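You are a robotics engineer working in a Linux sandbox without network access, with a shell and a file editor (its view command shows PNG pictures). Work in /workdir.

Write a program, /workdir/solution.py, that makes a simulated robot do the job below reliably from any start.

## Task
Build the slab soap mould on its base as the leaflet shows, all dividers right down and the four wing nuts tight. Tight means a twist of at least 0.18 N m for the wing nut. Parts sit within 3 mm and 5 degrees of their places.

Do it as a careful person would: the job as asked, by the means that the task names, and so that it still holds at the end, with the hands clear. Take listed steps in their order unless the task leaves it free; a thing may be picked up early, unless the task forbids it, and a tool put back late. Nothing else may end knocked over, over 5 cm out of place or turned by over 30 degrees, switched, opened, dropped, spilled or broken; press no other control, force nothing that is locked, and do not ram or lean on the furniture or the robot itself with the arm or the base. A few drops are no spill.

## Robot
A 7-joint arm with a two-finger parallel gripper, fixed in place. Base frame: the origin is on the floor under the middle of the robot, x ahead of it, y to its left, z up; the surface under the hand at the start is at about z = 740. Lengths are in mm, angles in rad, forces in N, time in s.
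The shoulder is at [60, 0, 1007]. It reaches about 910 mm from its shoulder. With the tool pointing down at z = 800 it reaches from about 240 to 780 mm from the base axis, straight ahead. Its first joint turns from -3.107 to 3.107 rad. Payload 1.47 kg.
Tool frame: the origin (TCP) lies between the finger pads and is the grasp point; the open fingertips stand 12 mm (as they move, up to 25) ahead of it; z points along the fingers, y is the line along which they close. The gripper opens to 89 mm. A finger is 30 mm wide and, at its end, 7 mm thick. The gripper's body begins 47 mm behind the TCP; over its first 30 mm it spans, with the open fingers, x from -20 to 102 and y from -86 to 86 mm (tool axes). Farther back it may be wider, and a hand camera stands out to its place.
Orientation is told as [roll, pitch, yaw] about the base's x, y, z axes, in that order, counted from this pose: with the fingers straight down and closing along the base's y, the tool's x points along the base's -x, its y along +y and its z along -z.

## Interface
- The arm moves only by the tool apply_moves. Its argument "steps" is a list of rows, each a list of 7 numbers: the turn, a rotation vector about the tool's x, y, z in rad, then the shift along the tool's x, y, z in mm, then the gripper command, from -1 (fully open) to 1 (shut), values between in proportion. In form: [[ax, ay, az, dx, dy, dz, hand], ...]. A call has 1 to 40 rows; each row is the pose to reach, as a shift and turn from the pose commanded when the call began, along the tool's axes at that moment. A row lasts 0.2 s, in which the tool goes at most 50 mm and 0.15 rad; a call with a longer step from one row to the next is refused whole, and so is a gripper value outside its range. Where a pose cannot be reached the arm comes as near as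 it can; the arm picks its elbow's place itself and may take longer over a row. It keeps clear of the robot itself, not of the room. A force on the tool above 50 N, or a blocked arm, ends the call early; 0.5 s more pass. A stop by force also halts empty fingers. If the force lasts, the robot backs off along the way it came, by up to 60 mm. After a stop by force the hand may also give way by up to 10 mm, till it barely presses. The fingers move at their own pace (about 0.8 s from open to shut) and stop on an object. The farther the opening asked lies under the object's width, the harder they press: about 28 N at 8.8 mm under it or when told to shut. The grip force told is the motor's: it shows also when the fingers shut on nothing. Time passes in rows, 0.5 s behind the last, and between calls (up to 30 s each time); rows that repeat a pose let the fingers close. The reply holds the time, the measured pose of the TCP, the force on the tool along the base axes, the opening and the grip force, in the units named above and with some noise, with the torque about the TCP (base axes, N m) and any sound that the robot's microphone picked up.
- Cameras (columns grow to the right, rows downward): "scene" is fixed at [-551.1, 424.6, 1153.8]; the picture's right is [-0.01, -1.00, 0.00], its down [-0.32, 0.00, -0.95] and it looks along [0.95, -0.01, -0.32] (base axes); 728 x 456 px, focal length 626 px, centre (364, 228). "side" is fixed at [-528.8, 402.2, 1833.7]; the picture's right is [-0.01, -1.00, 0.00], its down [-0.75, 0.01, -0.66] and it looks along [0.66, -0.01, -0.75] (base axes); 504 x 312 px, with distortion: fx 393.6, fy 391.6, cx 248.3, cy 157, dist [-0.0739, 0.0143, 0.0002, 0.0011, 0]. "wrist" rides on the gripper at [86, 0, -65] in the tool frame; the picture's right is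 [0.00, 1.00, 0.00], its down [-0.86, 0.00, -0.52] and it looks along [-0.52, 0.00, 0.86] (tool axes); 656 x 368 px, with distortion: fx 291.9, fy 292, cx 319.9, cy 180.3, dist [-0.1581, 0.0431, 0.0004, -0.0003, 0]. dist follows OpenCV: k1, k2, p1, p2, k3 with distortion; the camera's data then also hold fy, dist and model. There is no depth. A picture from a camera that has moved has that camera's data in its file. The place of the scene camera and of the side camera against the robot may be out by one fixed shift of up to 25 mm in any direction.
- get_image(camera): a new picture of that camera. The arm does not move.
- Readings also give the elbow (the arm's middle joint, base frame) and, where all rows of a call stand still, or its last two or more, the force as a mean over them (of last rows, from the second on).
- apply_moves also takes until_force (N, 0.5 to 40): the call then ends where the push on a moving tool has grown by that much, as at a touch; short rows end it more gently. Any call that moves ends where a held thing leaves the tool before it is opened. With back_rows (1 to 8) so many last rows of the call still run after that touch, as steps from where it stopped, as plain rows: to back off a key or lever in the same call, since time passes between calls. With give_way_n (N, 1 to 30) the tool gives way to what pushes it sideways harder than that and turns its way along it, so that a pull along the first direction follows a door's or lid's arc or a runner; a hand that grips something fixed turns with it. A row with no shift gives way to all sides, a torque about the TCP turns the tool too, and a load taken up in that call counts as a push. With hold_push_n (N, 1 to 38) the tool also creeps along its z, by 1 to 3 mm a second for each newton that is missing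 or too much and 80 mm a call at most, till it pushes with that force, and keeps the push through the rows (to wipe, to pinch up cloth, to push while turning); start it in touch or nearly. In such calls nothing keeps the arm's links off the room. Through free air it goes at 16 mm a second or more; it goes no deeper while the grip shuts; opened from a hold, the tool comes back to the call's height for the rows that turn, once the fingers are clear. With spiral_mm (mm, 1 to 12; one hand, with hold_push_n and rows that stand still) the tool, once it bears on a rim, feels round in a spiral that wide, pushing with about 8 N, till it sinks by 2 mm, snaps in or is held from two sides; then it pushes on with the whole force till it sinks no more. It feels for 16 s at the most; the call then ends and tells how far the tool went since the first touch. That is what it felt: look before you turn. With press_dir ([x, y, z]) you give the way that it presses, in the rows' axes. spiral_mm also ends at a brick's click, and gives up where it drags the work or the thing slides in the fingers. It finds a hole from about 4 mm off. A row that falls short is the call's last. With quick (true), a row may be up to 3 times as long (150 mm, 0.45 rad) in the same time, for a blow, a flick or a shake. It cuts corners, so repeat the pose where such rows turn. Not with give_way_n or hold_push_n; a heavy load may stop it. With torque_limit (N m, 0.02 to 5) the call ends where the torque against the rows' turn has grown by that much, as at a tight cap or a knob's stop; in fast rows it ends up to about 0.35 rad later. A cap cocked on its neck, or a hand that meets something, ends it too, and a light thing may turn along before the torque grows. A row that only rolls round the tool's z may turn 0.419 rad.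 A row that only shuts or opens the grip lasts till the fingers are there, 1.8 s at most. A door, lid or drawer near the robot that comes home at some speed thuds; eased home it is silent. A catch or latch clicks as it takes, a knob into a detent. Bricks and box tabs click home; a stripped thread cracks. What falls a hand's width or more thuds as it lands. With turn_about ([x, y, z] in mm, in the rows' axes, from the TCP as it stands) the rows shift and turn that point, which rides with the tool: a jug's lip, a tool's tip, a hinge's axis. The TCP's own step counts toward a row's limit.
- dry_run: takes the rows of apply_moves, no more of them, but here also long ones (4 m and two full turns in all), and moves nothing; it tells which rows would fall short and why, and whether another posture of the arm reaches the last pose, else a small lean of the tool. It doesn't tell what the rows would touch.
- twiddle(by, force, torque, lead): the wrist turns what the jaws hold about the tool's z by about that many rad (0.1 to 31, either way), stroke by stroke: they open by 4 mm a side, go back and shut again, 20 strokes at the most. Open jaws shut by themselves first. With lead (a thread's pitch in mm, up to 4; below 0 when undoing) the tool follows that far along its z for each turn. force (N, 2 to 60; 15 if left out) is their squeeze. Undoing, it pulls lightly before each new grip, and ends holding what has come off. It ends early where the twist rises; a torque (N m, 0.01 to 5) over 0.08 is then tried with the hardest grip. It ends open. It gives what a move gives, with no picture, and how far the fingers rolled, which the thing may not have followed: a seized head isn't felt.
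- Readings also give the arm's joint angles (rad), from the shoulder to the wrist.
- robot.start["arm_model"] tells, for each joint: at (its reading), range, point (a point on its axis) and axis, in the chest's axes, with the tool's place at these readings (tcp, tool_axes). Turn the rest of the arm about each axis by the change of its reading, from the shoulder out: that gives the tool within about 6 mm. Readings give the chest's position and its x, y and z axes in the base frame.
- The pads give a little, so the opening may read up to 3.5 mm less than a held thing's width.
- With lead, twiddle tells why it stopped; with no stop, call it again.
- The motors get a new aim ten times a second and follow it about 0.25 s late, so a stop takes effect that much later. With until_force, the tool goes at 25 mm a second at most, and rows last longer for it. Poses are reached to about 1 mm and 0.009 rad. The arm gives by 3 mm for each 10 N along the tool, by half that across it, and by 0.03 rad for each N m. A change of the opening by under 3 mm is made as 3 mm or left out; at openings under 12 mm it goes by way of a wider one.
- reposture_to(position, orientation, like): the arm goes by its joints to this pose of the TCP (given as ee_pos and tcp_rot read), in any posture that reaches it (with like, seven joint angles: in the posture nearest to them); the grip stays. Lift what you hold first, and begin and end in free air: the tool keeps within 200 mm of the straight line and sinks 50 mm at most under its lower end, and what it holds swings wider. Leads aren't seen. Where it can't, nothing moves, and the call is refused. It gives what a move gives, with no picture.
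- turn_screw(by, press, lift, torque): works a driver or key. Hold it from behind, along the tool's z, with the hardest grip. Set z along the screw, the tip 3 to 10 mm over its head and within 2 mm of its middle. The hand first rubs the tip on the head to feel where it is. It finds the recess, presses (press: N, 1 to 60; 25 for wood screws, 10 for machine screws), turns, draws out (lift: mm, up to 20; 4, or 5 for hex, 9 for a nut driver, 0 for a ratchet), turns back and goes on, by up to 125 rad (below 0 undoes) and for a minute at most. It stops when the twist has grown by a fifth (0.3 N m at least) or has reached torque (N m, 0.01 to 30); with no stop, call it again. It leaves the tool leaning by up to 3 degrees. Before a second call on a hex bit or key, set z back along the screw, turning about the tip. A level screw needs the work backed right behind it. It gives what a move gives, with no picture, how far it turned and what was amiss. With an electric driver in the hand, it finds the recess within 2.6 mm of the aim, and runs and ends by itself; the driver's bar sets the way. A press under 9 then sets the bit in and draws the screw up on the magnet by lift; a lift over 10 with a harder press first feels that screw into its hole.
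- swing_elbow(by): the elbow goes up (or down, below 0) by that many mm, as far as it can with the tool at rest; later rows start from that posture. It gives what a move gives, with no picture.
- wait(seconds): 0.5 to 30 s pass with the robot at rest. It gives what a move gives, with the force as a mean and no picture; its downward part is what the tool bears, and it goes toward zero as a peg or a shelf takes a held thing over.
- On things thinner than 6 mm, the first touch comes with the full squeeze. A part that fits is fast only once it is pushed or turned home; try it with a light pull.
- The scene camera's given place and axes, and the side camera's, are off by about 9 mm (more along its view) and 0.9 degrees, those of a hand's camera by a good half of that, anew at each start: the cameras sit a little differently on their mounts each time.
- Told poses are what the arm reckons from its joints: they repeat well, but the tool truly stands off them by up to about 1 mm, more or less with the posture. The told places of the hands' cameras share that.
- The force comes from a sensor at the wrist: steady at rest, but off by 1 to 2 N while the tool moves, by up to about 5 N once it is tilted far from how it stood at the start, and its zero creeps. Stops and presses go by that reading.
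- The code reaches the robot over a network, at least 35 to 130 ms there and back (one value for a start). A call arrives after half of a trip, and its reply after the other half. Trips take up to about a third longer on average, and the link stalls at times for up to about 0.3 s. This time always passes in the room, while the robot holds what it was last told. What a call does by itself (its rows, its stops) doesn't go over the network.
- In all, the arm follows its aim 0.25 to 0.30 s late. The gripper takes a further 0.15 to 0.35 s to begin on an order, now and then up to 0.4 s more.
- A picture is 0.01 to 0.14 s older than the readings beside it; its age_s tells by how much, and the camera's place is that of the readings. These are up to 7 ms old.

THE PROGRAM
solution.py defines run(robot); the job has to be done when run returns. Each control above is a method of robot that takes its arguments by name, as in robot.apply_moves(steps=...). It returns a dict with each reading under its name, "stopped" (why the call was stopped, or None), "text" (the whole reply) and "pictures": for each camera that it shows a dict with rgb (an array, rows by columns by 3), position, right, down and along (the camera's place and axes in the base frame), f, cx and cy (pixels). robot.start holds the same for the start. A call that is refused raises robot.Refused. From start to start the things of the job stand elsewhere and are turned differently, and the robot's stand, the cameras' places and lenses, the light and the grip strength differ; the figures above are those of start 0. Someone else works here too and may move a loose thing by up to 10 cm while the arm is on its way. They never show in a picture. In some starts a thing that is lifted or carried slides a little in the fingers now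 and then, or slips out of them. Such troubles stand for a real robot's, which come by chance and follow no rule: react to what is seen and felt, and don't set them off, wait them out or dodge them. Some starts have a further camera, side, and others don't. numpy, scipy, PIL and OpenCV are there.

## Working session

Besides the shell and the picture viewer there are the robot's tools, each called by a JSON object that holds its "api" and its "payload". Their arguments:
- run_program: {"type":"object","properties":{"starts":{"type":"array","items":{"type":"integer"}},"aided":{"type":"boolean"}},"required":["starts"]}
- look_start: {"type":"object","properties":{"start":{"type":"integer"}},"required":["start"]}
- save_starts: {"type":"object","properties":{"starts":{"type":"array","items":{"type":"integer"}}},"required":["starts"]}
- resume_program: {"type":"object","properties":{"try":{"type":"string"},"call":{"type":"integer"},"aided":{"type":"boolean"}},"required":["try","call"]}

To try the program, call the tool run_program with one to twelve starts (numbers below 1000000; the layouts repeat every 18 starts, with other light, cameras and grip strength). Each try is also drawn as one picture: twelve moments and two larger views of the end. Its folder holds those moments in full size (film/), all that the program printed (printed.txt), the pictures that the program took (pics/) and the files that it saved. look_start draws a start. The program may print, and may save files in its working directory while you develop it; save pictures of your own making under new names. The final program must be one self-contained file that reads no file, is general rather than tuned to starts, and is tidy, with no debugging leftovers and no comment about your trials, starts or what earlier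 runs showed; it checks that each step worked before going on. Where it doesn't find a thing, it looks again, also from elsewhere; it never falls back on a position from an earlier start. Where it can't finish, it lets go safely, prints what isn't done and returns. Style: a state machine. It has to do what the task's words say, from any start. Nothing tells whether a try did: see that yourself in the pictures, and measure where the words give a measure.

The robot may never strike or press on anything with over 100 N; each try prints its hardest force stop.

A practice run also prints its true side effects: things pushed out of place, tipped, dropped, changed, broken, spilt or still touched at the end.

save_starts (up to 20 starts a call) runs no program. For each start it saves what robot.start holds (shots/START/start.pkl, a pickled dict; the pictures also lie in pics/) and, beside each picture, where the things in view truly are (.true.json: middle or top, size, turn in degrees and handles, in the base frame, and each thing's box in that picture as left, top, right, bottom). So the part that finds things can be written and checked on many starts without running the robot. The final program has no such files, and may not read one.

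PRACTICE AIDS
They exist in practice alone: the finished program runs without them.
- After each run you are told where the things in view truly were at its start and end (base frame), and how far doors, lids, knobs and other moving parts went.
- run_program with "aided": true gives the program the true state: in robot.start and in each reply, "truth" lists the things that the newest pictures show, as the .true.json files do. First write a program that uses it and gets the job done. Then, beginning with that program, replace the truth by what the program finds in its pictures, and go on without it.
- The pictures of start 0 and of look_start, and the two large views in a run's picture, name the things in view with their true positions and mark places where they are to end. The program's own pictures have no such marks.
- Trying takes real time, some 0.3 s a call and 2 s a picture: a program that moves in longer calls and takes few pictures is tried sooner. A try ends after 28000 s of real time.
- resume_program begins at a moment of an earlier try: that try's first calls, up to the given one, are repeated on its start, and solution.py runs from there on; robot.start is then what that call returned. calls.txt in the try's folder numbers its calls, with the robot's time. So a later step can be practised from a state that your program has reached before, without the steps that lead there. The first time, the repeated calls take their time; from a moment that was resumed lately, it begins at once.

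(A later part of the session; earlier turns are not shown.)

```bash
cd /workdir && cat src/55_nuts.py src/60_arm.py src/70_scene.py
```

```text
# ---------------------------------------------------------------- finding the nuts

WING = [(7, 9), (11.5, 18.7), (15.7, 19.8), (19.5, 16.5), (19.5, 12), (11.5, 3.5), (7.5, 1.5)]
NUT_PIECES = [np.array([(side * x, y, z) for x, z in WING for y in (-2, 2)]) for side in (-1, 1)]
NUT_PIECES.append(np.array([(x, y, z) for x, y in hole(0, 15.4) for z in (0, 10)]))
# How a nut rests on the bench: on its foot, on its side, or tipped over onto both wings.
UPRIGHT = np.eye(4)
LYING = pose(0, 10, 8, roll=math.pi / 2)
TIPPED = pose(0, 7.9, 12.05, roll=math.pi / 2 + 0.55)
RESTS = (UPRIGHT, LYING, TIPPED)


def greyness(view):
    """For each pixel, from 0 for the bench's blue to 1 for bare metal."""
    red, green, blue = np.moveaxis(cv2.GaussianBlur(view.light, (0, 0), 0.6) + 0.003, -1, 0)
    bench = np.median((red / blue)[bench_colour(view)])
    grey = np.clip(1.7 * (red / blue - bench) / (1 - bench) - 0.2, 0, 1)
    return np.where((red > 1.6 * blue) | (green > 1.35 * np.maximum(red, blue)), np.nan, grey)


class Patch:
    """The bench round a point as one view shows it, to be compared with the outline of a nut."""

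    CELL, HALF = 0.4, 54.0

    def __init__(self, view, point, bench):
        self.frame = bench @ pose(*place(inverse(bench), point)[:2])
        self.eye = place(inverse(self.frame), view.eye)
        grid = level_grid(self.frame, -self.HALF, self.HALF, -self.HALF, self.HALF, self.CELL)
        self.grey = view.at(greyness(view), grid)
        x, y, _ = np.moveaxis(place(inverse(bench), grid), -1, 0)
        self.known = np.isfinite(self.grey) & (x < -3) & (y > 2)
        self.evidence = np.float32(np.where(self.known, self.grey - 0.4, 0))

    def outline(self, frame):
        """How much of each cell a nut hides, at a pose in the patch's frame."""
        mask = np.zeros(self.grey.shape, np.uint8)
        for piece in NUT_PIECES:
            way = place(frame, piece) - self.eye
            shadow = (self.eye[:2] - way[:, :2] * self.eye[2] / way[:, 2:] + self.HALF) / self.CELL
            cv2.fillConvexPoly(mask, cv2.convexHull(np.int32(16 * shadow)), 255, cv2.LINE_AA, 4)
        return np.float32(mask) / 255

    def misfit(self, guess, rest):
        return -(self.outline(pose(*guess[:2], 0, guess[2]) @ rest) * self.evidence).sum()

    def best_for(self, rest):
        """(misfit, pose) of the nut that fits best among those that rest in the given way."""
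        starts, shift = [], int(26 / self.CELL)
        for yaw in np.arange(0, math.pi if rest is UPRIGHT else 2 * math.pi, 0.21):
            template = self.outline(pose(yaw=yaw) @ rest)[shift:-shift, shift:-shift]
            scores = cv2.matchTemplate(self.evidence, template, cv2.TM_CCORR)
            _, best, _, spot = cv2.minMaxLoc(scores)
            starts.append((best, *((np.array(spot) - shift) * self.CELL), yaw))
        start = np.array(max(starts)[1:])
        options = {"initial_simplex": np.vstack([start, start + np.diag([1, 1, 0.08])]),
                   "xatol": 0.01, "fatol": 1}
        result = optimize.minimize(self.misfit, start, (rest,), "Nelder-Mead", options=options)
        return result.fun, self.frame @ pose(*result.x[:2], 0, result.x[2]) @ rest

    def overlap(self, nut):
        """How well the nut explains what is seen round it, from 0 to 1."""
        model = self.outline(inverse(self.frame) @ nut.frame)
        gaps = cv2.distanceTransform(np.uint8(model < 0.5), cv2.DIST_L2, 3) * self.CELL
        model, grey = (image[self.known & (gaps < 5)] for image in (model, self.grey))
        return float(np.minimum(model, grey).sum() / (np.maximum(model, grey).sum() + 200))


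def fit_nut(view, point, bench):
    """The nut that best explains the picture round a point, and how well it does."""
    for _ in range(3):
        patch = Patch(view, point, bench)
        nut = Part(NUT, min(map(patch.best_for, RESTS), key=lambda pair: pair[0])[1])
        point = place(nut.frame, [0, 0, 10])
        if apart(pose(*point), patch.frame) < 15:
            break
    return nut, patch.overlap(nut)


def find_nuts(count, views, bench, known):
    """Looks for up to so many nuts on the bench, outside the known boxes."""
    cell = 2.0
    grid = level_grid(bench, -BENCH_SPAN, -4, 4, BENCH_DEPTH - 140, cell, 8.0)
    seen = (view.at(greyness(view), grid, view.cover(known.grown(2))) for view in views)
    grey = np.nan_to_num(blend(views, seen, grid)) > 0.45
    labels, blobs = ndimage.label(ndimage.binary_dilation(grey, iterations=2))
    rated = []
    for label in range(1, blobs + 1):
        points = grid[grey & (labels == label)]
        if 90 < len(points) * cell ** 2 < 900 and np.ptp(points, axis=0).max() < 65:
            middle = points.mean(0)
            showing = [view for view in views if view.shows(view.project(middle), 15)
                       and unit(view.eye - middle)[2] > 0.8
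                       and not Boxes.joined([known, view.hand]).hide(view.eye, middle[None])[0]]
            showing.sort(key=lambda view: unit(middle - view.eye)[2])
            fits = [fit_nut(view, middle, bench) for view in showing[:2]]
            rated += sorted(fits, key=lambda pair: -pair[1])[:1]
    nuts = []
    for nut, overlap in sorted(rated, key=lambda pair: -pair[1]):
        if overlap > 0.58 and all(apart(nut.frame, other.frame) > 20 for other in nuts):
            nuts.append(nut)
    return nuts[:count]


def rest_of(nut):
    return min(RESTS, key=lambda rest: abs(rest[2, 2] - nut.frame[2, 2]))


# ---------------------------------------------------------------- moving the arm

def best_posture(tools, hand, obstacles, room):
    """Joint angles for a row of tool poses, all with one swing of the elbow, or None."""
    best, best_worth = None, -math.inf
    for swing in SWINGS:
        joints, reached = postures(tools, swing)
        if not reached.all() or abs(np.diff(joints, axis=0)).max(initial=0) > 2.5:
            continue
        gap = clearance(joints, hand, obstacles).min()
        worth = min(gap, 30) - 10 * abs(swing) - 60 * max(abs(joints[:, 6]).max() - 2.7, 0)
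        if gap >= room and worth > best_worth:
            best, best_worth = joints, worth
        if best_worth > 29:
            break
    return best


def waypoints(start, goal):
    """Postures by way of which the arm may get from start to goal, and the toll for each.

    The cheapest are low and between the two ends, from where a part would not fall far.
    """
    ends = links([start, goal])[:, 7]
    detours = [(rise, 0, 0) for rise in (25, 50, 85, 120)]
    detours += [(30, 0.25, 0), (60, 0.25, 0), (100, 0.25, 0), (120, 0.5, 0)]
    detours += [(35, 0, 20), (60, 0, 40), (120, 0, 80), (200, 0, 120), (60, 0, 160)]
    tools = [pose(*((other - tool)[:2, 3] * share + unit(SHOULDER[:2] - tool[:2, 3]) * back), rise)
             @ tool for tool, other in (ends, ends[::-1]) for rise, share, back in detours]
    near_ends, reached = solve_joints(np.array(tools), np.repeat([start, goal], len(detours), 0))
    swung = [start + [first, -share * start[1], third, 0, 0, 0, 0]
             for first, share, third in ((0.4, 0, 0), (0, 0, 0.7), (0.3, 0.5, 0.5))]
    upright = [[first, 0, bearing - first, 1.6, 0, 1.54, roll]
               for bearing in np.linspace(-0.4, 1.7, 8) for roll in (start[6], goal[6])
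               for first in (start[0], bearing)]
    nodes = np.concatenate([near_ends[reached], swung, upright])
    tolls = np.full(len(nodes), 700.0)
    tolls[:reached.sum()] = 40 + (np.array(2 * detours) @ [1.5, 0, 3])[reached]
    return nodes, tolls


def scattered(start, goal):
    """Postures strewn round both ends of a route, for when no orderly one leads through."""
    offsets = np.random.default_rng(0).normal(size=(150, 7)) * [0.3, 0.3, 0.4, 0.4, 0.6, 0.5, 0.6]
    nodes = np.tile([start, (start + goal) / 2, goal], (50, 1)) + offsets - [0, 0.2, 0, 0, 0, 0, 0]
    return nodes, np.full(len(nodes), 300.0)


def beeline(start, goal):
    """Postures between two others that keep the tool on the straight line from one to the other."""
    joints = np.linspace(start, goal, 5)
    tools = links(joints)[:, 7]
    tools[:, :3, 3] = np.linspace(tools[0, :3, 3], tools[-1, :3, 3], len(tools))
    straight, reached = solve_joints(tools[1:-1], joints[1:-1])
    return straight[reached & (abs(straight - joints[1:-1]).max(1) < 0.8)]


def route_length(a, b):
    return np.linalg.norm((a - b) * [500, 500, 200, 350, 150, 200, 110], axis=-1)


def plan_route(start, goal, hand, obstacles, room, sources=(waypoints,)):
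    """Joint waypoints from start to goal that keep away from the obstacles, or None."""
    ends = np.array([start, goal])
    end_gaps = clearance(ends, hand, obstacles)

    def is_free(a, b):
        joints = np.linspace(a, b, int(route_length(a, b) / 15) + 2)
        needed = (end_gaps - 2 + 0.15 * route_length(joints[:, None], ends)).min(1)
        return (clearance(joints, hand, obstacles) >= np.minimum(needed, room)).all()

    if is_free(start, goal):
        return [goal]
    nodes, tolls = map(np.concatenate, zip(*(source(start, goal) for source in sources)))
    clear = ((nodes > LOWEST + 0.1) & (nodes < HIGHEST - 0.1)).all(1)
    clear &= clearance(nodes, hand, obstacles) > 12
    nodes, tolls = np.concatenate([ends, nodes[clear]]), np.r_[0, 0, tolls[clear]]
    queue, done = [(0.0, 0.0, [0])], set()
    while queue:
        _, cost, path = heapq.heappop(queue)
        here = path[-1]
        if here in done or (here and not is_free(nodes[path[-2]], nodes[here])):
            continue
        if here == 1:
            return list(nodes[path[1:]])
        done.add(here)
        for k in set(range(len(nodes))) - done:
            so_far = cost + route_length(nodes[here], nodes[k]) + tolls[k]
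            heapq.heappush(queue, (so_far + route_length(nodes[k], goal), so_far, path + [k]))
    return None


def find_route(start, goal, hand, obstacles, stations=()):
    """A route with as much room as is to be had, by those of the stations that lie clear."""
    for k, station in enumerate(stations):
        if clearance(station, hand, obstacles)[0] > 15:
            first = plan_route(start, station, hand, obstacles, 15)
            rest = first and find_route(station, goal, hand, obstacles, stations[k + 1:])
            if rest:
                return first + rest
    return (plan_route(start, goal, hand, obstacles, 30)
            or plan_route(start, goal, hand, obstacles, 12)
            or plan_route(start, goal, hand, obstacles, 8, (waypoints, scattered)))


class Arm:
    """The robot's controls in terms of poses, with its newest readings."""

    def __init__(self, robot):
        self.robot = robot
        self.lens = Lens()
        self.read(robot.start)
        self.aim = self.tool
        self.opening = self.width

    def read(self, reply):
        roll, pitch, yaw = reply["tcp_rot"]
        self.tool = pose(*reply["ee_pos"], yaw, pitch, roll) @ FINGERS_DOWN
        self.joints = np.array(reply["joint angles"])
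        self.force, self.torque = np.array(reply["ft_force"]), np.array(reply["torque"])
        self.width, self.stopped = reply["grip_width"], reply["stopped"]

    @property
    def downward(self):
        """The way down, in the tool's axes."""
        return (-self.aim[2, :3]).tolist()

    def follow(self, poses, **options):
        """Takes the tool through the poses, a row each. Tells whether it got to the end."""
        shut = min(max(1 - 2 * self.opening / WIDEST, -1), 1)
        shifts = [inverse(self.aim) @ frame for frame in poses]
        rows = [[*map(float, spin_of(shift)), *map(float, shift[:3, 3]), shut] for shift in shifts]
        self.read(self.robot.apply_moves(steps=rows, **options))
        start, self.aim = self.aim, poses[-1]
        if self.stopped and "until_force" in options:
            way = unit(self.aim[:3, 3] - start[:3, 3])
            self.aim = pose(*(way * (way @ (self.tool[:3, 3] - self.aim[:3, 3])))) @ self.aim
        elif self.stopped or "hold_push_n" in options:
            self.aim = self.tool
        return self.is_on_aim(12, 0.04) and not self.stopped

    def is_on_aim(self, shift, turn):
        """Whether the tool stands so near its aim; if not, its pose counts as the aim."""
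        miss = inverse(self.aim) @ self.tool
        if np.linalg.norm(miss[:3, 3]) > shift or np.linalg.norm(spin_of(miss)) > turn:
            self.aim = self.tool
            return False
        return True

    def glide(self, goal, step=25.0, turn=0.12, **options):
        """Takes the tool to the goal along a straight line."""
        shift = inverse(self.aim) @ goal
        six = np.r_[shift[:3, 3], spin_of(shift)]
        count = int(max(np.linalg.norm(six[:3]) / step, np.linalg.norm(six[3:]) / turn)) + 1
        poses = [self.aim @ nudge(six * k / count) for k in range(1, count + 1)]
        return all(self.follow(poses[k:k + 40], **options) for k in range(0, count, 40))

    def creep(self, goal, **options):
        """Glides to the goal, making up for how the tool now stands off its aim."""
        return self.glide(goal @ inverse(self.tool) @ self.aim, **options)

    def rise(self, height, **options):
        return self.glide(lifted(self.aim, height), **options)

    def roll(self, angle, step, lead=0.0, **options):
        """Turns the tool about its own axis, clockwise for a positive angle, like a screw."""
        count = int(abs(angle) / step) + 1
        angles = np.arange(1, count + 1) * angle / count
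        return self.follow([self.aim @ pose(z=lead * a / (2 * math.pi), yaw=a) for a in angles],
                           **options)

    def set_opening(self, opening):
        self.opening = opening
        self.follow([self.aim] * 2)

    def travel(self, route):
        """Goes through the postures, one after the other."""
        for start, end in zip([self.joints] + route, route):
            count = int(abs(end - start)[:6].max() / 0.9) + 1
            for here, there in itertools.pairwise(np.linspace(start, end, count + 1)):
                self.pass_on(here, there)

    def pass_on(self, start, end, halvings=3):
        """Goes from one posture to the next; by halves if the robot finds no way in one go."""
        try:
            self.repose(end)
        except self.robot.Refused:
            if halvings:
                for here, there in itertools.pairwise(np.linspace(start, end, 3)):
                    self.pass_on(here, there, halvings - 1)
            elif not self.glide(links(end)[0, 7], step=10, turn=0.03):
                raise

    def repose(self, joints):
        goal = links(joints)[0, 7]
        angles = Rotation.from_matrix((goal @ FINGERS_DOWN)[:3, :3]).as_euler("xyz")
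        self.read(self.robot.reposture_to(position=goal[:3, 3].tolist(),
                                          orientation=angles.tolist(), like=joints.tolist()))
        self.aim = self.tool if self.stopped else goal
        if self.stopped:
            raise Setback(f"the arm was stopped on its way ({self.stopped})")

    def rest(self, seconds=0.5):
        self.read(self.robot.wait(seconds=seconds))

    def picture(self):
        self.rest()
        self.is_on_aim(1.6, 0.012)
        picture = self.robot.get_image(camera="wrist")["pictures"]["wrist"]
        return View(picture, self.lens, self.tool, max(self.width, 0))


# ---------------------------------------------------------------- the scene

QUARTER = math.pi / 2
# The leaflet's steps: each kind of part with its seats in the base's frame.
SEATS = {SIDE: [pose(0, -90, PLATE), pose(0, 90, PLATE, math.pi)],
         END: [pose(side * END_GROOVE, 0, PLATE, side * QUARTER) for side in (-1, 1)],
         LONG: [pose(0, y, PLATE) for y in LONG_GROOVES],
         CROSS: [pose(x, 0, PLATE, QUARTER) for x in CROSS_GROOVES],
         BAR: [pose(x, 0, PLATE + 50, QUARTER) for x in (-134, 134)],
         NUT: [pose(x, y, PLATE + 65) for x, y in STUDS]}
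HANDLED = (SIDE, END, LONG, CROSS, BAR)
# The kind whose grooves take a part's ends; the other parts go on the studs.
GUIDES = {END: SIDE, LONG: END, CROSS: SIDE}
PLAY_SPREAD = on_table(0.6, 0.003)
# The column under the shoulder and the pole of the robot's stand.
STAND = Boxes.spanning((0, 120, -60, 60, 0, 920), (-135, -85, 110, 160, 0, 2000))


def reach_to(frame):
    return apart(frame, pose(*SHOULDER))


def bearing_of(point):
    return math.atan2(point[1] - SHOULDER[1], point[0] - SHOULDER[0])


class Scene:
    """What is known of the bench and of the things on it."""

    def __init__(self, bench):
        self.bench = bench
        self.rack = self.leaflet = NOTHING
        self.clutter = Boxes.spanning((-2500, 0, 0, BENCH_DEPTH, 0, 150),
                                      (-2500, 0, 250, BENCH_DEPTH, 0, 275)).at(bench)
        self.base = None
        self.loose, self.built = [], []

    @property
    def mould(self):
        return [self.base, *self.built] if self.base else []

    @property
    def parts(self):
        return self.mould + self.loose

    def update(self, views):
        """Finds the mould, the loose parts and the other things anew in views of the bench."""
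        area = (self.bench, -BENCH_SPAN, 0, -40, 560)
        is_untouched = self.base is None
        if is_untouched:
            self.base = find_base(views, area)
            self.bench = find_bench(views)
        else:
            self.find_mould(views, area)
        before, self.loose = self.loose, []
        for kind in HANDLED:
            if self.free_seats(kind):
                near = (self.bench, -560, 0, -20, 560) if kind in DIVIDERS else area
                self.loose += find_parts(kind, len(self.free_seats(kind)), views, near, self.parts)
        if not is_untouched:
            self.find_disturbed(views, before)
        slots = [part.frame for part in self.loose if part.kind in DIVIDERS and not part.is_astray]
        self.rack = Boxes.joined([self.rack, RACK_SLOT.at(slots)])
        known = Boxes.joined([solids(self.parts), self.rack])
        self.leaflet, self.clutter = other_things(views, self.bench, known)
        known = Boxes.joined([known, self.leaflet, self.clutter.grown(10)])
        self.loose += find_nuts(len(self.free_seats(NUT)), views, self.bench, known)
        for part, earlier in itertools.product(self.loose, before):
            if apart(part.frame, earlier.frame) < 8:
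                part.spurned = earlier.spurned

    def find_disturbed(self, views, before):
        """Keeps the parts that truly stand as they were laid out, and looks for the others."""
        doubtful = [part for part in self.loose
                    if fit([Part(part.kind, part.frame)], views, solids(self.parts, part),
                           CLOSELY_PLACED / 15, Creases) < 0.7]
        self.loose = [part for part in self.loose if part not in doubtful]
        for kind in HANDLED:
            missing = len(self.free_seats(kind)) - sum(part.kind is kind for part in self.loose)
            guesses = [part.frame for part in doubtful + before if part.kind is kind]
            self.loose += find_fallen(kind, missing, views, self.bench, self.parts, self.leaflet,
                                      guesses)

    def find_mould(self, views, area):
        """Looks for the mould where it was, then round about and all over the area."""
        home = self.base.frame
        near = (home @ pose(x, y) for x, y in itertools.product((0, -40, 40), repeat=2))
        far = (guess.frame for guess in candidates(BASE, 3, views, area))
        best, best_share = home, 0.5
        for guess in itertools.chain(near, far):
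            turn = wrap(heading(guess) - heading(home), math.pi)
            carry_along(self.mould, pose(*guess[:2, 3], home[2, 3], heading(home) + turn))
            fit(self.mould, views, NOTHING, on_table(12, 0.04))
            share = fit(self.mould, views, NOTHING, on_table(2, 0.01))
            if share > best_share:
                best, best_share = self.base.frame, share
            if share > 0.7:
                break
        carry_along(self.mould, best)
        if not self.refit_mould(views, NOTHING, on_table(2, 0.01)):
            carry_along(self.mould, home)
            raise Setback("the mould is not to be seen")

    def refit_mould(self, views, others, spread):
        """Fits the mould as a whole, then each part within its play. Tells if it is there."""
        for part in self.built:
            part.frame = self.base.frame @ part.seat
        fit(self.mould, views, others, spread)
        for part in self.mould:
            fit([part], views, Boxes.joined([others, solids(self.mould, part)]), PLAY_SPREAD)
        return fit(self.mould, views, others, PLAY_SPREAD / 10) > 0.5

    def obstacles(self, but=None, sunk=0.0):
        """All that the arm has to avoid; the clutter, whose height is a bound, can be sunk."""
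        room = Boxes.spanning((WALL_GAP, 500, -1500, 1200, -800, 1500),
                              (-2500, 500, BENCH_DEPTH, 1200, -800, 1500),
                              (-2500, 0, -3, BENCH_DEPTH, -200, 0)).at(self.bench)
        return Boxes.joined([room, STAND, self.rack, self.leaflet, self.clutter.at(pose(z=-sunk)),
                             solids(self.parts, but)])

    def things(self, but):
        """All that is on the bench, but for some parts."""
        return Boxes.joined([self.rack, self.leaflet, self.clutter,
                             solids(part for part in self.parts if part not in but)])

    def room_at(self, boxes, frames, but, extra=NOTHING):
        """For each pose of the boxes, their gap to the bench's edges and to the things on it."""
        others = Boxes.joined([self.things(but), extra])
        placed = boxes.at(frames)
        local = inverse(self.bench) @ placed.frames
        extent = np.einsum("nij,nj->ni", abs(local[:, :2, :3]), placed.halves)
        gaps = [placed.gaps(others), -local[:, 0, 3] - extent[:, 0], local[:, 1, 3] - extent[:, 1]]
        return np.min(gaps, 0).reshape(len(frames), -1).min(1)

    def free_seats(self, kind):
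        """The seats for a kind of part that are not yet taken, the nearest first."""
        taken = [part.seat for part in self.built if part.kind is kind]
        free = [seat for seat in SEATS[kind] if all(apart(seat, other) > 1 for other in taken)]
        return sorted(free, key=lambda seat: reach_to(self.base.frame @ seat))

    def due(self):
        """The kind of part that is to be built in next, or None."""
        return next((kind for kind in SEATS if self.free_seats(kind)), None)

    def guides(self, kind):
        return [part for part in self.built if part.kind is GUIDES.get(kind)]

    def target(self, kind, seat):
        """Pose that a part has to take in its seat, going by the parts that guide it."""
        guides = self.guides(kind)
        if not guides:
            return self.base.frame @ seat
        ends = []
        for end in place(seat, [(-kind.size[0] / 2, 0, 0), (kind.size[0] / 2, 0, 0)]):
            guide = min(guides, key=lambda part: np.linalg.norm(part.seat[:3, 3] - end))
            ends.append(place(guide.frame @ inverse(guide.seat), end))
        along = ends[1] - ends[0]
        return pose(*np.mean(ends, 0), math.atan2(along[1], along[0]))

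    def entry(self, kind):
        """How high over its seat a part first meets what guides it."""
        return 50.0 if kind in GUIDES else STUD_TOP - SEATS[kind][0][2, 3]
```

```bash
cd /workdir && cat src/57_fallen.py src/50_finding.py
```

```text
# ---------------------------------------------------------------- finding parts that have fallen

ROUGHLY_PLACED = np.array([2.0, 3.5, 3.5, 0.12, 0.012, 0.012])
CLOSELY_PLACED = np.array([1.0, 1.0, 1.0, 0.02, 0.008, 0.008])


class Wire:
    """Points on the edges of an oblong slab, each with its edge's way and its faces' normals.

    Notches in the slab's far and near rim are (place, width, depth); a tab has a depth below 0.
    """

    def __init__(self, size, frame, far=(), near=()):
        length, width, thick = size
        outline = []
        for side, notches in ((1, near), (-1, far)):
            rim = [(-length / 2, 0)]
            for x, wide, deep in sorted(notches):
                rim += [(x - wide / 2, 0), (x - wide / 2, deep), (x + wide / 2, deep),
                        (x + wide / 2, 0)]
            outline += [(side * x, side * (y - width / 2), 0) for x, y in rim + [(length / 2, 0)]]
        sides = np.roll(outline, -1, 0) - outline
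        normals = unit(np.cross(sides, UP))
        lines = []
        for corner, side, normal, before in zip(outline, sides, normals, np.roll(normals, 1, 0)):
            lines += [(corner, side, normal, -UP), (corner + UP * thick, side, normal, UP)]
            if np.cross(before, normal)[2] > 0:
                lines.append((corner, UP * thick, before, normal))
        rows = [(start + way * (k + 0.5) / count, unit(way), first, second)
                for start, way, first, second in lines
                for count in [int(np.linalg.norm(way) / 5.5)] for k in range(count)]
        points, *vectors = map(np.array, zip(*rows))
        self.points = place(frame, points)
        self.ways, *self.normals = (vector @ frame[:3, :3].T for vector in vectors)

    def facing(self, frames, eye):
        """For each pose, which of the points lie on a face that is turned to the eye."""
        eyes = np.einsum("...ji,...j->...i", frames[..., :3, :3], eye - frames[..., :3, 3])
        return np.maximum(*(eyes @ n.T - (self.points * n).sum(1) for n in self.normals)) > 0


ON_EDGE = pose(0, 2, 23, roll=math.pi / 2)
WIRES = {BASE: Wire((316, 212, PLATE), pose()),
         SIDE: Wire(SIDE.size, pose(), [(x, 5, 5) for x in CROSS_GROOVES]
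                    + [(-END_GROOVE, 13, 5), (END_GROOVE, 13, 5)]),
         END: Wire(END.size, pose(), [(x, 5, 4) for x in LONG_GROOVES]),
         LONG: Wire((222, 46, 4), ON_EDGE, [(x, 5, 23) for x in CROSS_GROOVES] + [(0, 26, -20)]),
         CROSS: Wire((166, 46, 4), ON_EDGE, [(0, 30, -20)], [(x, 5, 23) for x in LONG_GROOVES]),
         BAR: Wire(BAR.size, pose())}


class Creases(Edges):
    """All the edges of a part that rests in any way, whichever side of them is the brighter."""

    def _marks(self, part, view):
        wire, turn = WIRES[part.kind], part.frame[:3, :3].T
        shown = wire.facing(part.frame, view.eye)
        points, ways = place(part.frame, wire.points[shown]), wire.ways[shown] @ turn
        return points, ways, np.cross(ways, points - view.eye)

    def _strengths(self, part, view, lines):
        return np.maximum(np.linalg.norm(self._slopes(view.shades, lines), axis=2) - 0.02, 0)


class Traces:
    """The edges of a material in a view that no known thing accounts for, sorted by their way."""

    WAYS = np.arange(12) * math.pi / 12

    def __init__(self, view, material, known, blind):
        self.view = view
        across, down = (ndimage.gaussian_filter(view.shades, (0.8, 0.8, 0), order)
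                        for order in ((0, 1, 0), (1, 0, 0)))
        slope = 1000 * np.sqrt(((across + 1j * down) ** 2).sum(-1))
        edges = cv2.Canny(np.int16(slope.real), np.int16(slope.imag), 20, 45, L2gradient=True)
        for part in known:
            wire = WIRES[part.kind]
            shown = wire.facing(part.frame, view.eye)
            shown &= ~solids(known, part).hide(view.eye, place(part.frame, wire.points))
            dashes = wire.points[shown, None] + wire.ways[shown, None] * [[-4], [4]]
            dashes = view.project(place(part.frame, dashes))
            cv2.polylines(edges, np.int32(np.round(dashes[view.shows(dashes, -20).all(1)])),
                          False, 0, 3)
        edges = (edges > 0) & (ndimage.maximum_filter(view.likeness(material), 5) > 0.4)
        edges &= ~view.cover(Boxes.joined([view.hand, blind]))
        self.sets = [edges & (abs(wrap(np.angle(slope * 1j) - way, math.pi)) < 0.26)
                     for way in self.WAYS]
        gaps = np.array([cv2.distanceTransform(np.uint8(~s), cv2.DIST_L2, 3) for s in self.sets])
        bare = ndimage.binary_erosion(bench_colour(view), iterations=2)
        self.evidence = np.exp(-np.minimum(gaps, 9) ** 2 / 4) - bare

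    def stretches(self):
        """The rays to both ends of each straight stretch of edge."""
        for edges, way in zip(self.sets, self.WAYS):
            labels, _ = ndimage.label(edges, np.ones((3, 3)))
            for rows, columns in ndimage.value_indices(labels, ignore_value=0).values():
                if len(rows) > 22:
                    order = np.argsort(columns * math.cos(way) + rows * math.sin(way))
                    pixels = np.c_[columns, rows][order]
                    yield self.view.rays([pixels[1:5].mean(0), pixels[-5:-1].mean(0)])

    def at(self, points, ways):
        """The evidence for edges through the points: up to 1, and -1 on the bare bench."""
        pixels = self.view.project(points)
        right, down = np.moveaxis(self.view.project(points + ways) - pixels, -1, 0)
        way = np.int32(np.round(np.arctan2(down, right) / self.WAYS[1])) % len(self.WAYS)
        shown = self.view.shows(pixels)
        column, row = np.moveaxis(np.int32(np.round(pixels)) * shown[..., None], -1, 0)
        return self.evidence[way, row, column] * shown


def lines_in_space(traces, bench, longest, count):
    """Ends of the straight edges over the bench on which the views agree best."""
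    heights = np.array([pair for pair in itertools.product(range(0, 130, 4), repeat=2)
                        if np.ptp(pair) < 60]) + TABLE
    rated = []
    for trace in traces:
        eye = trace.view.eye
        for rays in trace.stretches():
            ends = eye + rays * ((heights - eye[2]) / np.minimum(rays[:, 2], -1e-3))[..., None]
            x, y, _ = place(inverse(bench), ends).T
            spans = ends[:, 1] - ends[:, 0]
            lengths = np.linalg.norm(spans, axis=1)
            fits = ((x > -BENCH_SPAN) & (x < 0) & (y < BENCH_DEPTH - 60)).all(0) & (y.mean(0) > 25)
            fits &= (abs(spans[:, 2]) < 0.6 * lengths) & (lengths < longest + 5)
            if fits.any():
                points = np.linspace(ends[fits, 0], ends[fits, 1], 7)
                support = sum(other.at(points, unit(spans[fits])).mean(0)
                              for other in traces if other is not trace)
                best = support.argmax()
                rated.append((support[best] * lengths[fits][best] ** 0.5, ends[fits][best]))
    lines = []
    for _, ends in sorted(rated, key=lambda pair: -pair[0]):
        if len(lines) < count and all(
                np.linalg.norm(np.cross(ends - start, unit(end - start)), axis=1).max() > 5
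                for start, end in lines):
            lines.append(ends)
    return lines


def support_for(kind, frames, traces):
    """For each pose of a part, how much of its edges the traces show."""
    wire, turns = WIRES[kind], frames[:, :3, :3].transpose(0, 2, 1)
    points, ways = wire.points[::3] @ turns + frames[:, None, :3, 3], wire.ways[::3] @ turns
    total = np.where(points[..., 2].min(1) > TABLE - 5, 0, -math.inf)
    for trace in traces:
        shown = wire.facing(frames, trace.view.eye)[:, ::3] & (total > -math.inf)[:, None]
        total += np.bincount(np.nonzero(shown)[0], trace.at(points[shown], ways[shown]),
                             len(frames))
    return total


def frame_along(kind, ends, traces):
    """(support, pose) of the likeliest part that has one of its long edges on the line."""
    way = unit(ends[1] - ends[0])
    line = pose(*ends.mean(0), math.atan2(way[1], way[0]), -math.asin(way[2]))
    length, width, height = 2 * kind.solid.halves[0]
    play = max(length - np.linalg.norm(ends[1] - ends[0]), 0) / 2 + 3
    frames = np.array([line @ pose(roll=roll) @ pose(0, y, -z) for z in (0, height)
                       for y in (-width / 2, width / 2) for roll in np.arange(0, 6.28, 0.105)])
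    rough = np.max([support_for(kind, frames @ pose(x), traces) for x in (-play, 0, play)], 0)
    frames = np.array([frame @ pose(x) for frame in frames[np.argsort(-rough)[:6]]
                       for x in np.arange(-play, play, 2.5)])
    support = support_for(kind, frames, traces)
    return support.max(), frames[support.argmax()]


def turn_right_way_up(part, earlier):
    """Tells top from bottom of a board or bar, which look alike, by a pose that it had before."""
    likeness = part.frame[:3, 0] @ earlier[:3, 0] + 2 * part.frame[2, 2]
    if part.kind in (SIDE, END, BAR) and likeness < 0:
        part.frame = part.frame @ pose(z=part.kind.size[2], pitch=math.pi)


def settle(part, views, others):
    """Fits a part that may rest in any way. Tells what share of its edges is borne out."""
    earlier = part.frame
    fit([part], views, others, ROUGHLY_PLACED, Creases)
    twins = [Part(part.kind, part.frame @ pose(yaw=turn))
             for turn in (0, math.pi)[:2 if part.kind in (SIDE, END) else 1]]
    shares = [fit([twin], views, others, CLOSELY_PLACED, Creases) for twin in twins]
    part.frame = twins[np.argmax(shares)].frame
    turn_right_way_up(part, earlier)
    return max(shares)


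def find_fallen(kind, count, views, bench, known, blind, guesses):
    """Looks for up to so many parts of a kind that rest in any way, besides the known ones."""
    parts = []
    while len(parts) < count:
        traces = [Traces(view, kind.material, known + parts, blind) for view in views]
        supported = sorted((frame_along(kind, ends, traces)
                            for ends in lines_in_space(traces, bench, kind.size[0], 20)),
                           key=lambda pair: -pair[0])
        tried = [Part(kind, frame, True) for frame in [f for _, f in supported[:8]] + guesses]
        others, before = solids(known + parts), len(parts)
        rated = [(settle(part, views, others), part) for part in tried]
        for share, part in sorted(rated, key=lambda pair: -pair[0]):
            if share > 0.55 and part.solid.gaps(solids(known + parts)).min() > -3:
                parts.append(part)
        if len(parts) == before:
            break
    return parts[:count]


# ---------------------------------------------------------------- finding things

BENCH_DEPTH = 700.0
BENCH_SPAN = 1100.0
RELIEF_CELL = 3.0
WALL_GAP = 18.0


def balance_on_brightest(views):
    """Sets a first white balance: the brighter pixels are mostly wall, paper and base."""
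    light = np.concatenate([view.light[::3, ::3].reshape(-1, 3) for view in views])
    total = light.sum(1)
    views[0].lens.gain /= np.median(light[total > np.percentile(total, 70)], 0)


def bench_colour(view):
    """Mask of the pixels that have the blue of the bench."""
    red, green, blue = np.moveaxis(cv2.GaussianBlur(view.light, (0, 0), 0.8) + 0.004, -1, 0)
    return (blue > 1.75 * red) & (blue > 1.3 * green) & (blue > 0.03)


def level_grid(frame, x0, x1, y0, y1, cell, height=0.0):
    """Points of a level grid in the frame; its columns run along x and its rows along y."""
    x, y = np.meshgrid(np.arange(x0, x1, cell), np.arange(y0, y1, cell))
    return place(frame, np.dstack([x, y, np.full_like(x, height)]))


def find_bench(views):
    """Pose of the bench: origin at its near right corner, x to the right, y to the back."""
    grid = level_grid(pose(z=TABLE), -400, 1150, -700, 1150, 3.0)
    seen = np.array([view.at(bench_colour(view), grid) for view in views])
    blue = (np.nan_to_num(seen) > 0.5).any(0)
    blue = ndimage.binary_opening(blue, iterations=2)
    labels, _ = ndimage.label(ndimage.binary_dilation(blue, iterations=8))
    sizes = np.bincount(labels[blue], minlength=2)
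    if sizes.max() < 3000:
        raise Setback("the bench is not to be seen")
    points = grid[blue & (labels == sizes.argmax())][:, :2]
    best = (0, None)
    for yaw in np.radians(np.arange(-180, 45, 0.5)):
        depth = points @ [-math.sin(yaw), math.cos(yaw)]
        before = np.cumsum(np.bincount(np.int32(np.maximum(depth, 0) / 2), minlength=350))
        sharpness = before[56:350] - 1.3 * before[50:344]
        if sharpness.max() > best[0]:
            right = np.sort(points @ [math.cos(yaw), math.sin(yaw)])[-10]
            front = 2 * (51 + sharpness.argmax())
            best = (sharpness.max(), pose(z=TABLE, yaw=yaw) @ pose(right, front))
    return best[1]


def aimed_at(point, distance, yaw, pitch):
    """Tool pose whose camera looks at the point; the camera stands out towards yaw.

    The pitch swings the fingertips towards the camera's side: at 0.54 it looks straight down.
    """
    tool = pose(yaw=yaw + math.pi, pitch=pitch) @ FINGERS_DOWN
    camera = tool @ CAMERA_IN_TOOL
    return pose(*(point - distance * camera[:3, 2] - camera[:3, 3])) @ tool


def blend(views, values, grid):
    """The mean of the views' values at a level grid; steep and near views count most."""
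    total, weights = 0.0, 1e-12
    for view, value in zip(views, values):
        way = view.eye - grid
        weight = np.isfinite(value) * (300 * way[..., 2] / (way ** 2).sum(-1)) ** 6
        total, weights = total + np.nan_to_num(value) * weight, weights + weight
    return np.float32(np.where(weights > 1e-6, total / weights, np.nan))


def top_view(views, tint, grid):
    """What the views show at a level grid, under a tint; NaN where none shows it."""
    return blend(views, (view.at(view.tinted(tint), grid) for view in views), grid)


def oblongs(image, length, width, band, count):
    """The likeliest places of a bright oblong in an image: (column, row, angle), best first."""
    side = int(np.hypot(*image.shape))
    middle = np.array(image.shape[::-1]) / 2
    image = np.nan_to_num(image, nan=np.nanmedian(image))
    found = []
    for angle in np.arange(-math.pi / 2, math.pi / 2, min(0.04, 3.5 / length)):
        turn = spin([0, 0, angle])[:2, :2]
        back = np.c_[turn, middle - turn @ [side / 2, side / 2]]
        turned = cv2.warpAffine(image, back, (side, side), borderMode=cv2.BORDER_REPLICATE,
                                flags=cv2.INTER_LINEAR | cv2.WARP_INVERSE_MAP)
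        along = cv2.blur(turned, (int(length / 3) | 1, 1))
        across = cv2.blur(turned, (1, int(width * 0.8) | 1))
        along = np.tanh(4 * (np.roll(along, -band, 0) - np.roll(along, band, 0)))
        across = np.tanh(4 * (np.roll(across, -band - 1, 1) - np.roll(across, band + 1, 1)))
        steps = [-sign * np.roll(along, (-sign * round(width / 2), round(k * length / 3)), (0, 1))
                 for sign in (-1, 1) for k in (-1, 0, 1)]
        steps += [-sign * np.roll(across, -sign * round(length / 2), 1) for sign in (-1, 1)]
        score = np.minimum.reduce(steps) + sum(steps) / 8
        for _ in range(count):
            _, best, _, (x, y) = cv2.minMaxLoc(score)
            found.append((best, *(back @ [x, y, 1]), angle))
            cv2.circle(score, (x, y), int(width / 2 + 8), -9.0, -1)
    picked = []
    for _, x, y, angle in sorted(found, reverse=True):
        if len(picked) < count and all(math.hypot(x - a, y - b) > width / 2 + 8
                                       for a, b, _ in picked):
            picked.append((x, y, angle))
    return picked


def face_grooves(part, views):
    """Turns a board's pose round if the pictures show its grooves on the other side."""
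    grooves = CROSS_GROOVES + (-END_GROOVE, END_GROOVE) if part.kind is SIDE else LONG_GROOVES
    inset = part.kind.size[1] / 2 - 2
    spots = place(part.frame, [[(x, y, 50) for x in grooves] for y in (inset, -inset)])
    grooved, plain = top_view(views, WOOD.tint, spots)
    if np.nansum(grooved - plain) > 0:
        part.frame = part.frame @ pose(yaw=math.pi)


def candidates(kind, count, views, area):
    """Rough places of parts of a kind in an area, given as (pose, x0, x1, y0, y1)."""
    frame, x0, x1, y0, y1 = area
    length, width, height = kind.size
    foot, height = (RACK_FLOOR, 46.0) if kind in DIVIDERS else (0.0, height)
    cell = min(max(width / 6, 1.0), 4.0 if kind is BASE else 2.0)
    grid = level_grid(frame, x0, x1, y0, y1, cell, foot + height)
    image = top_view(views, kind.material.tint, grid)
    if not np.isfinite(image).any():
        return []
    return [Part(kind, frame @ pose(x0 + column * cell, y0 + row * cell, foot, angle))
            for column, row, angle in oblongs(image, length / cell, width / cell, 2, count)]


def find_base(views, area):
    """Finds the base, and learns from it how the wrist camera sits and what is white."""
    lens = views[0].lens
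    for base in candidates(BASE, 3, views, area):
        fit([base], views, NOTHING, on_table(6, 0.015))
        calibrate([base], views, (8, 5, 3, 2, 1.2))
        if fit([base], views, NOTHING, on_table(1, 0.005)) > 0.7:
            plate = level_grid(base.frame, -110, 110, -70, 70, 10, PLATE)
            lens.gain /= [np.nanmedian(top_view(views, tint, plate)) for tint in np.eye(3)]
            return base
        lens.mount = np.eye(4)
    raise Setback("the base is not to be seen")


def share_of_top(part, views, masks):
    """The share of the part's top that lies in the masks, one for each view."""
    kind = part.kind
    top = place(part.frame, kind.points + kind.inward * min(kind.size[1] / 2, 5))[None]
    inside = blend(views, (view.at(mask, top) for view, mask in zip(views, masks)), top)
    return (inside > 0.5).sum() / max(np.isfinite(inside).sum(), inside.size / 4)


def find_parts(kind, count, views, area, known):
    """Looks for up to so many parts of a kind besides the known ones."""
    rated = []
    for part in candidates(kind, count + 4, views, area):
        if kind in (SIDE, END):
            fit([part], views, solids(known), on_table(2, 0.015))
            face_grooves(part, views)
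        rated.append((fit([part], views, solids(known), on_table(2, 0.015)), part))
    parts, coloured = [], [view.likeness(kind.material) > 0.4 for view in views]
    for share, part in sorted(rated, key=lambda pair: -pair[0]):
        is_free = part.solid.gaps(solids([*known, *parts])).min() > -1.5
        if share > 0.5 and is_free and share_of_top(part, views, coloured) > 0.9:
            parts.append(part)
    return parts[:count]


def relief(views, bench):
    """A grid over the bench, and the heights under which no view sees through to its blue."""
    grid = level_grid(bench, -BENCH_SPAN, -10, 12, BENCH_DEPTH - 20, RELIEF_CELL)
    clear = [ndimage.binary_erosion(bench_colour(view)) & ~view.cover(view.hand) for view in views]
    heights = np.zeros(grid.shape[:2])
    solid = np.argwhere(heights == 0)
    for height in range(2, 280, 8):
        for view, mask in zip(views, clear):
            pixels = view.project(grid[tuple(solid.T)] + UP * height)
            free = view.shows(pixels)
            free[free] = mask[tuple(np.int32(np.round(pixels[free])).T[::-1])]
            solid = solid[~free]
        heights[tuple(solid.T)] = height + 8
    return grid, heights


def leaflet_at(points, bench):
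    """The leaning leaflet's boxes, if the footprint has its long straight front edge."""
    x, y = place(inverse(bench), points)[:, :2].T
    columns = np.int32(np.round((x - x.min()) / RELIEF_CELL))
    front = ndimage.minimum(y, columns, np.arange(columns.max() + 1))
    if not 380 < len(front) * RELIEF_CELL < 520:
        return None
    along = x.min() + RELIEF_CELL * np.arange(len(front))
    slope = np.median(front[50:-15] - front[15:-50]) / (35 * RELIEF_CELL)
    line = np.median(front - slope * along) + slope * along
    on_line = np.flatnonzero(abs(front - line) < 6)
    if len(on_line) < 0.6 * len(front):
        return None
    first, last = on_line[[0, -1]]
    foot = bench @ pose(along[first], line[first], yaw=math.atan(slope), roll=math.radians(62))
    width = max(math.hypot(along[last] - along[first], line[last] - line[first]), 420)
    return Boxes.spanning((0, width, 0, 305, -120, 0)).at(foot)


def columns_over(points, heights, bench):
    """Upright boxes, side by side, round a thing of unknown shape."""
    local = place(inverse(bench), points)[:, :2]
    tiles = np.floor((local - local.max(0)) / 27 - 1e-6)
    spans = []
    for tile in np.unique(tiles, axis=0):
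        inside = (tiles == tile).all(1)
        (x0, y0), (x1, y1) = local[inside].min(0), local[inside].max(0)
        if np.linalg.norm(points[inside][0, :2] - SHOULDER[:2]) < 950:
            spans.append((x0, x1, y0, y1, 0, np.percentile(heights[inside], 90)))
    return Boxes.spanning(*spans).at(bench)


def footprint(boxes, grid, margin):
    """Mask of the grid's points that lie under the boxes or within the margin of them."""
    mask = np.zeros(grid.shape[:2], bool)
    for frame, half in zip(boxes.frames, boxes.halves):
        level = inverse(pose(*frame[:3, 3], heading(frame)))
        extent = abs(level @ frame)[:2, :3] @ half
        mask |= (abs(place(level, grid)[..., :2]) < extent + margin).all(-1)
    return mask


def other_things(views, bench, known):
    """Boxes round the leaflet, and round whatever else stands besides the known boxes."""
    grid, heights = relief(views, bench)
    unknown = (heights > 0) & ~footprint(known, grid, 16)
    labels, count = ndimage.label(ndimage.binary_opening(unknown, iterations=2))
    leaflets, clutter = [], []
    for label in range(1, count + 1):
        points, tops = grid[labels == label], heights[labels == label]
        is_small = np.ptp(points, axis=0).max() < 60 and np.median(tops) < 30
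        is_thin = ndimage.distance_transform_edt(labels == label).max() * RELIEF_CELL <= 12
        is_wall = place(inverse(bench), points)[:, 0].min() > -60
        if is_small or is_thin or is_wall:
            continue
        leaflet = np.median(tops) > 50 and leaflet_at(points, bench)
        if leaflet:
            leaflets.append(leaflet)
        else:
            clutter.append(columns_over(points, tops, bench))
    return Boxes.joined(leaflets), Boxes.joined(clutter)
```

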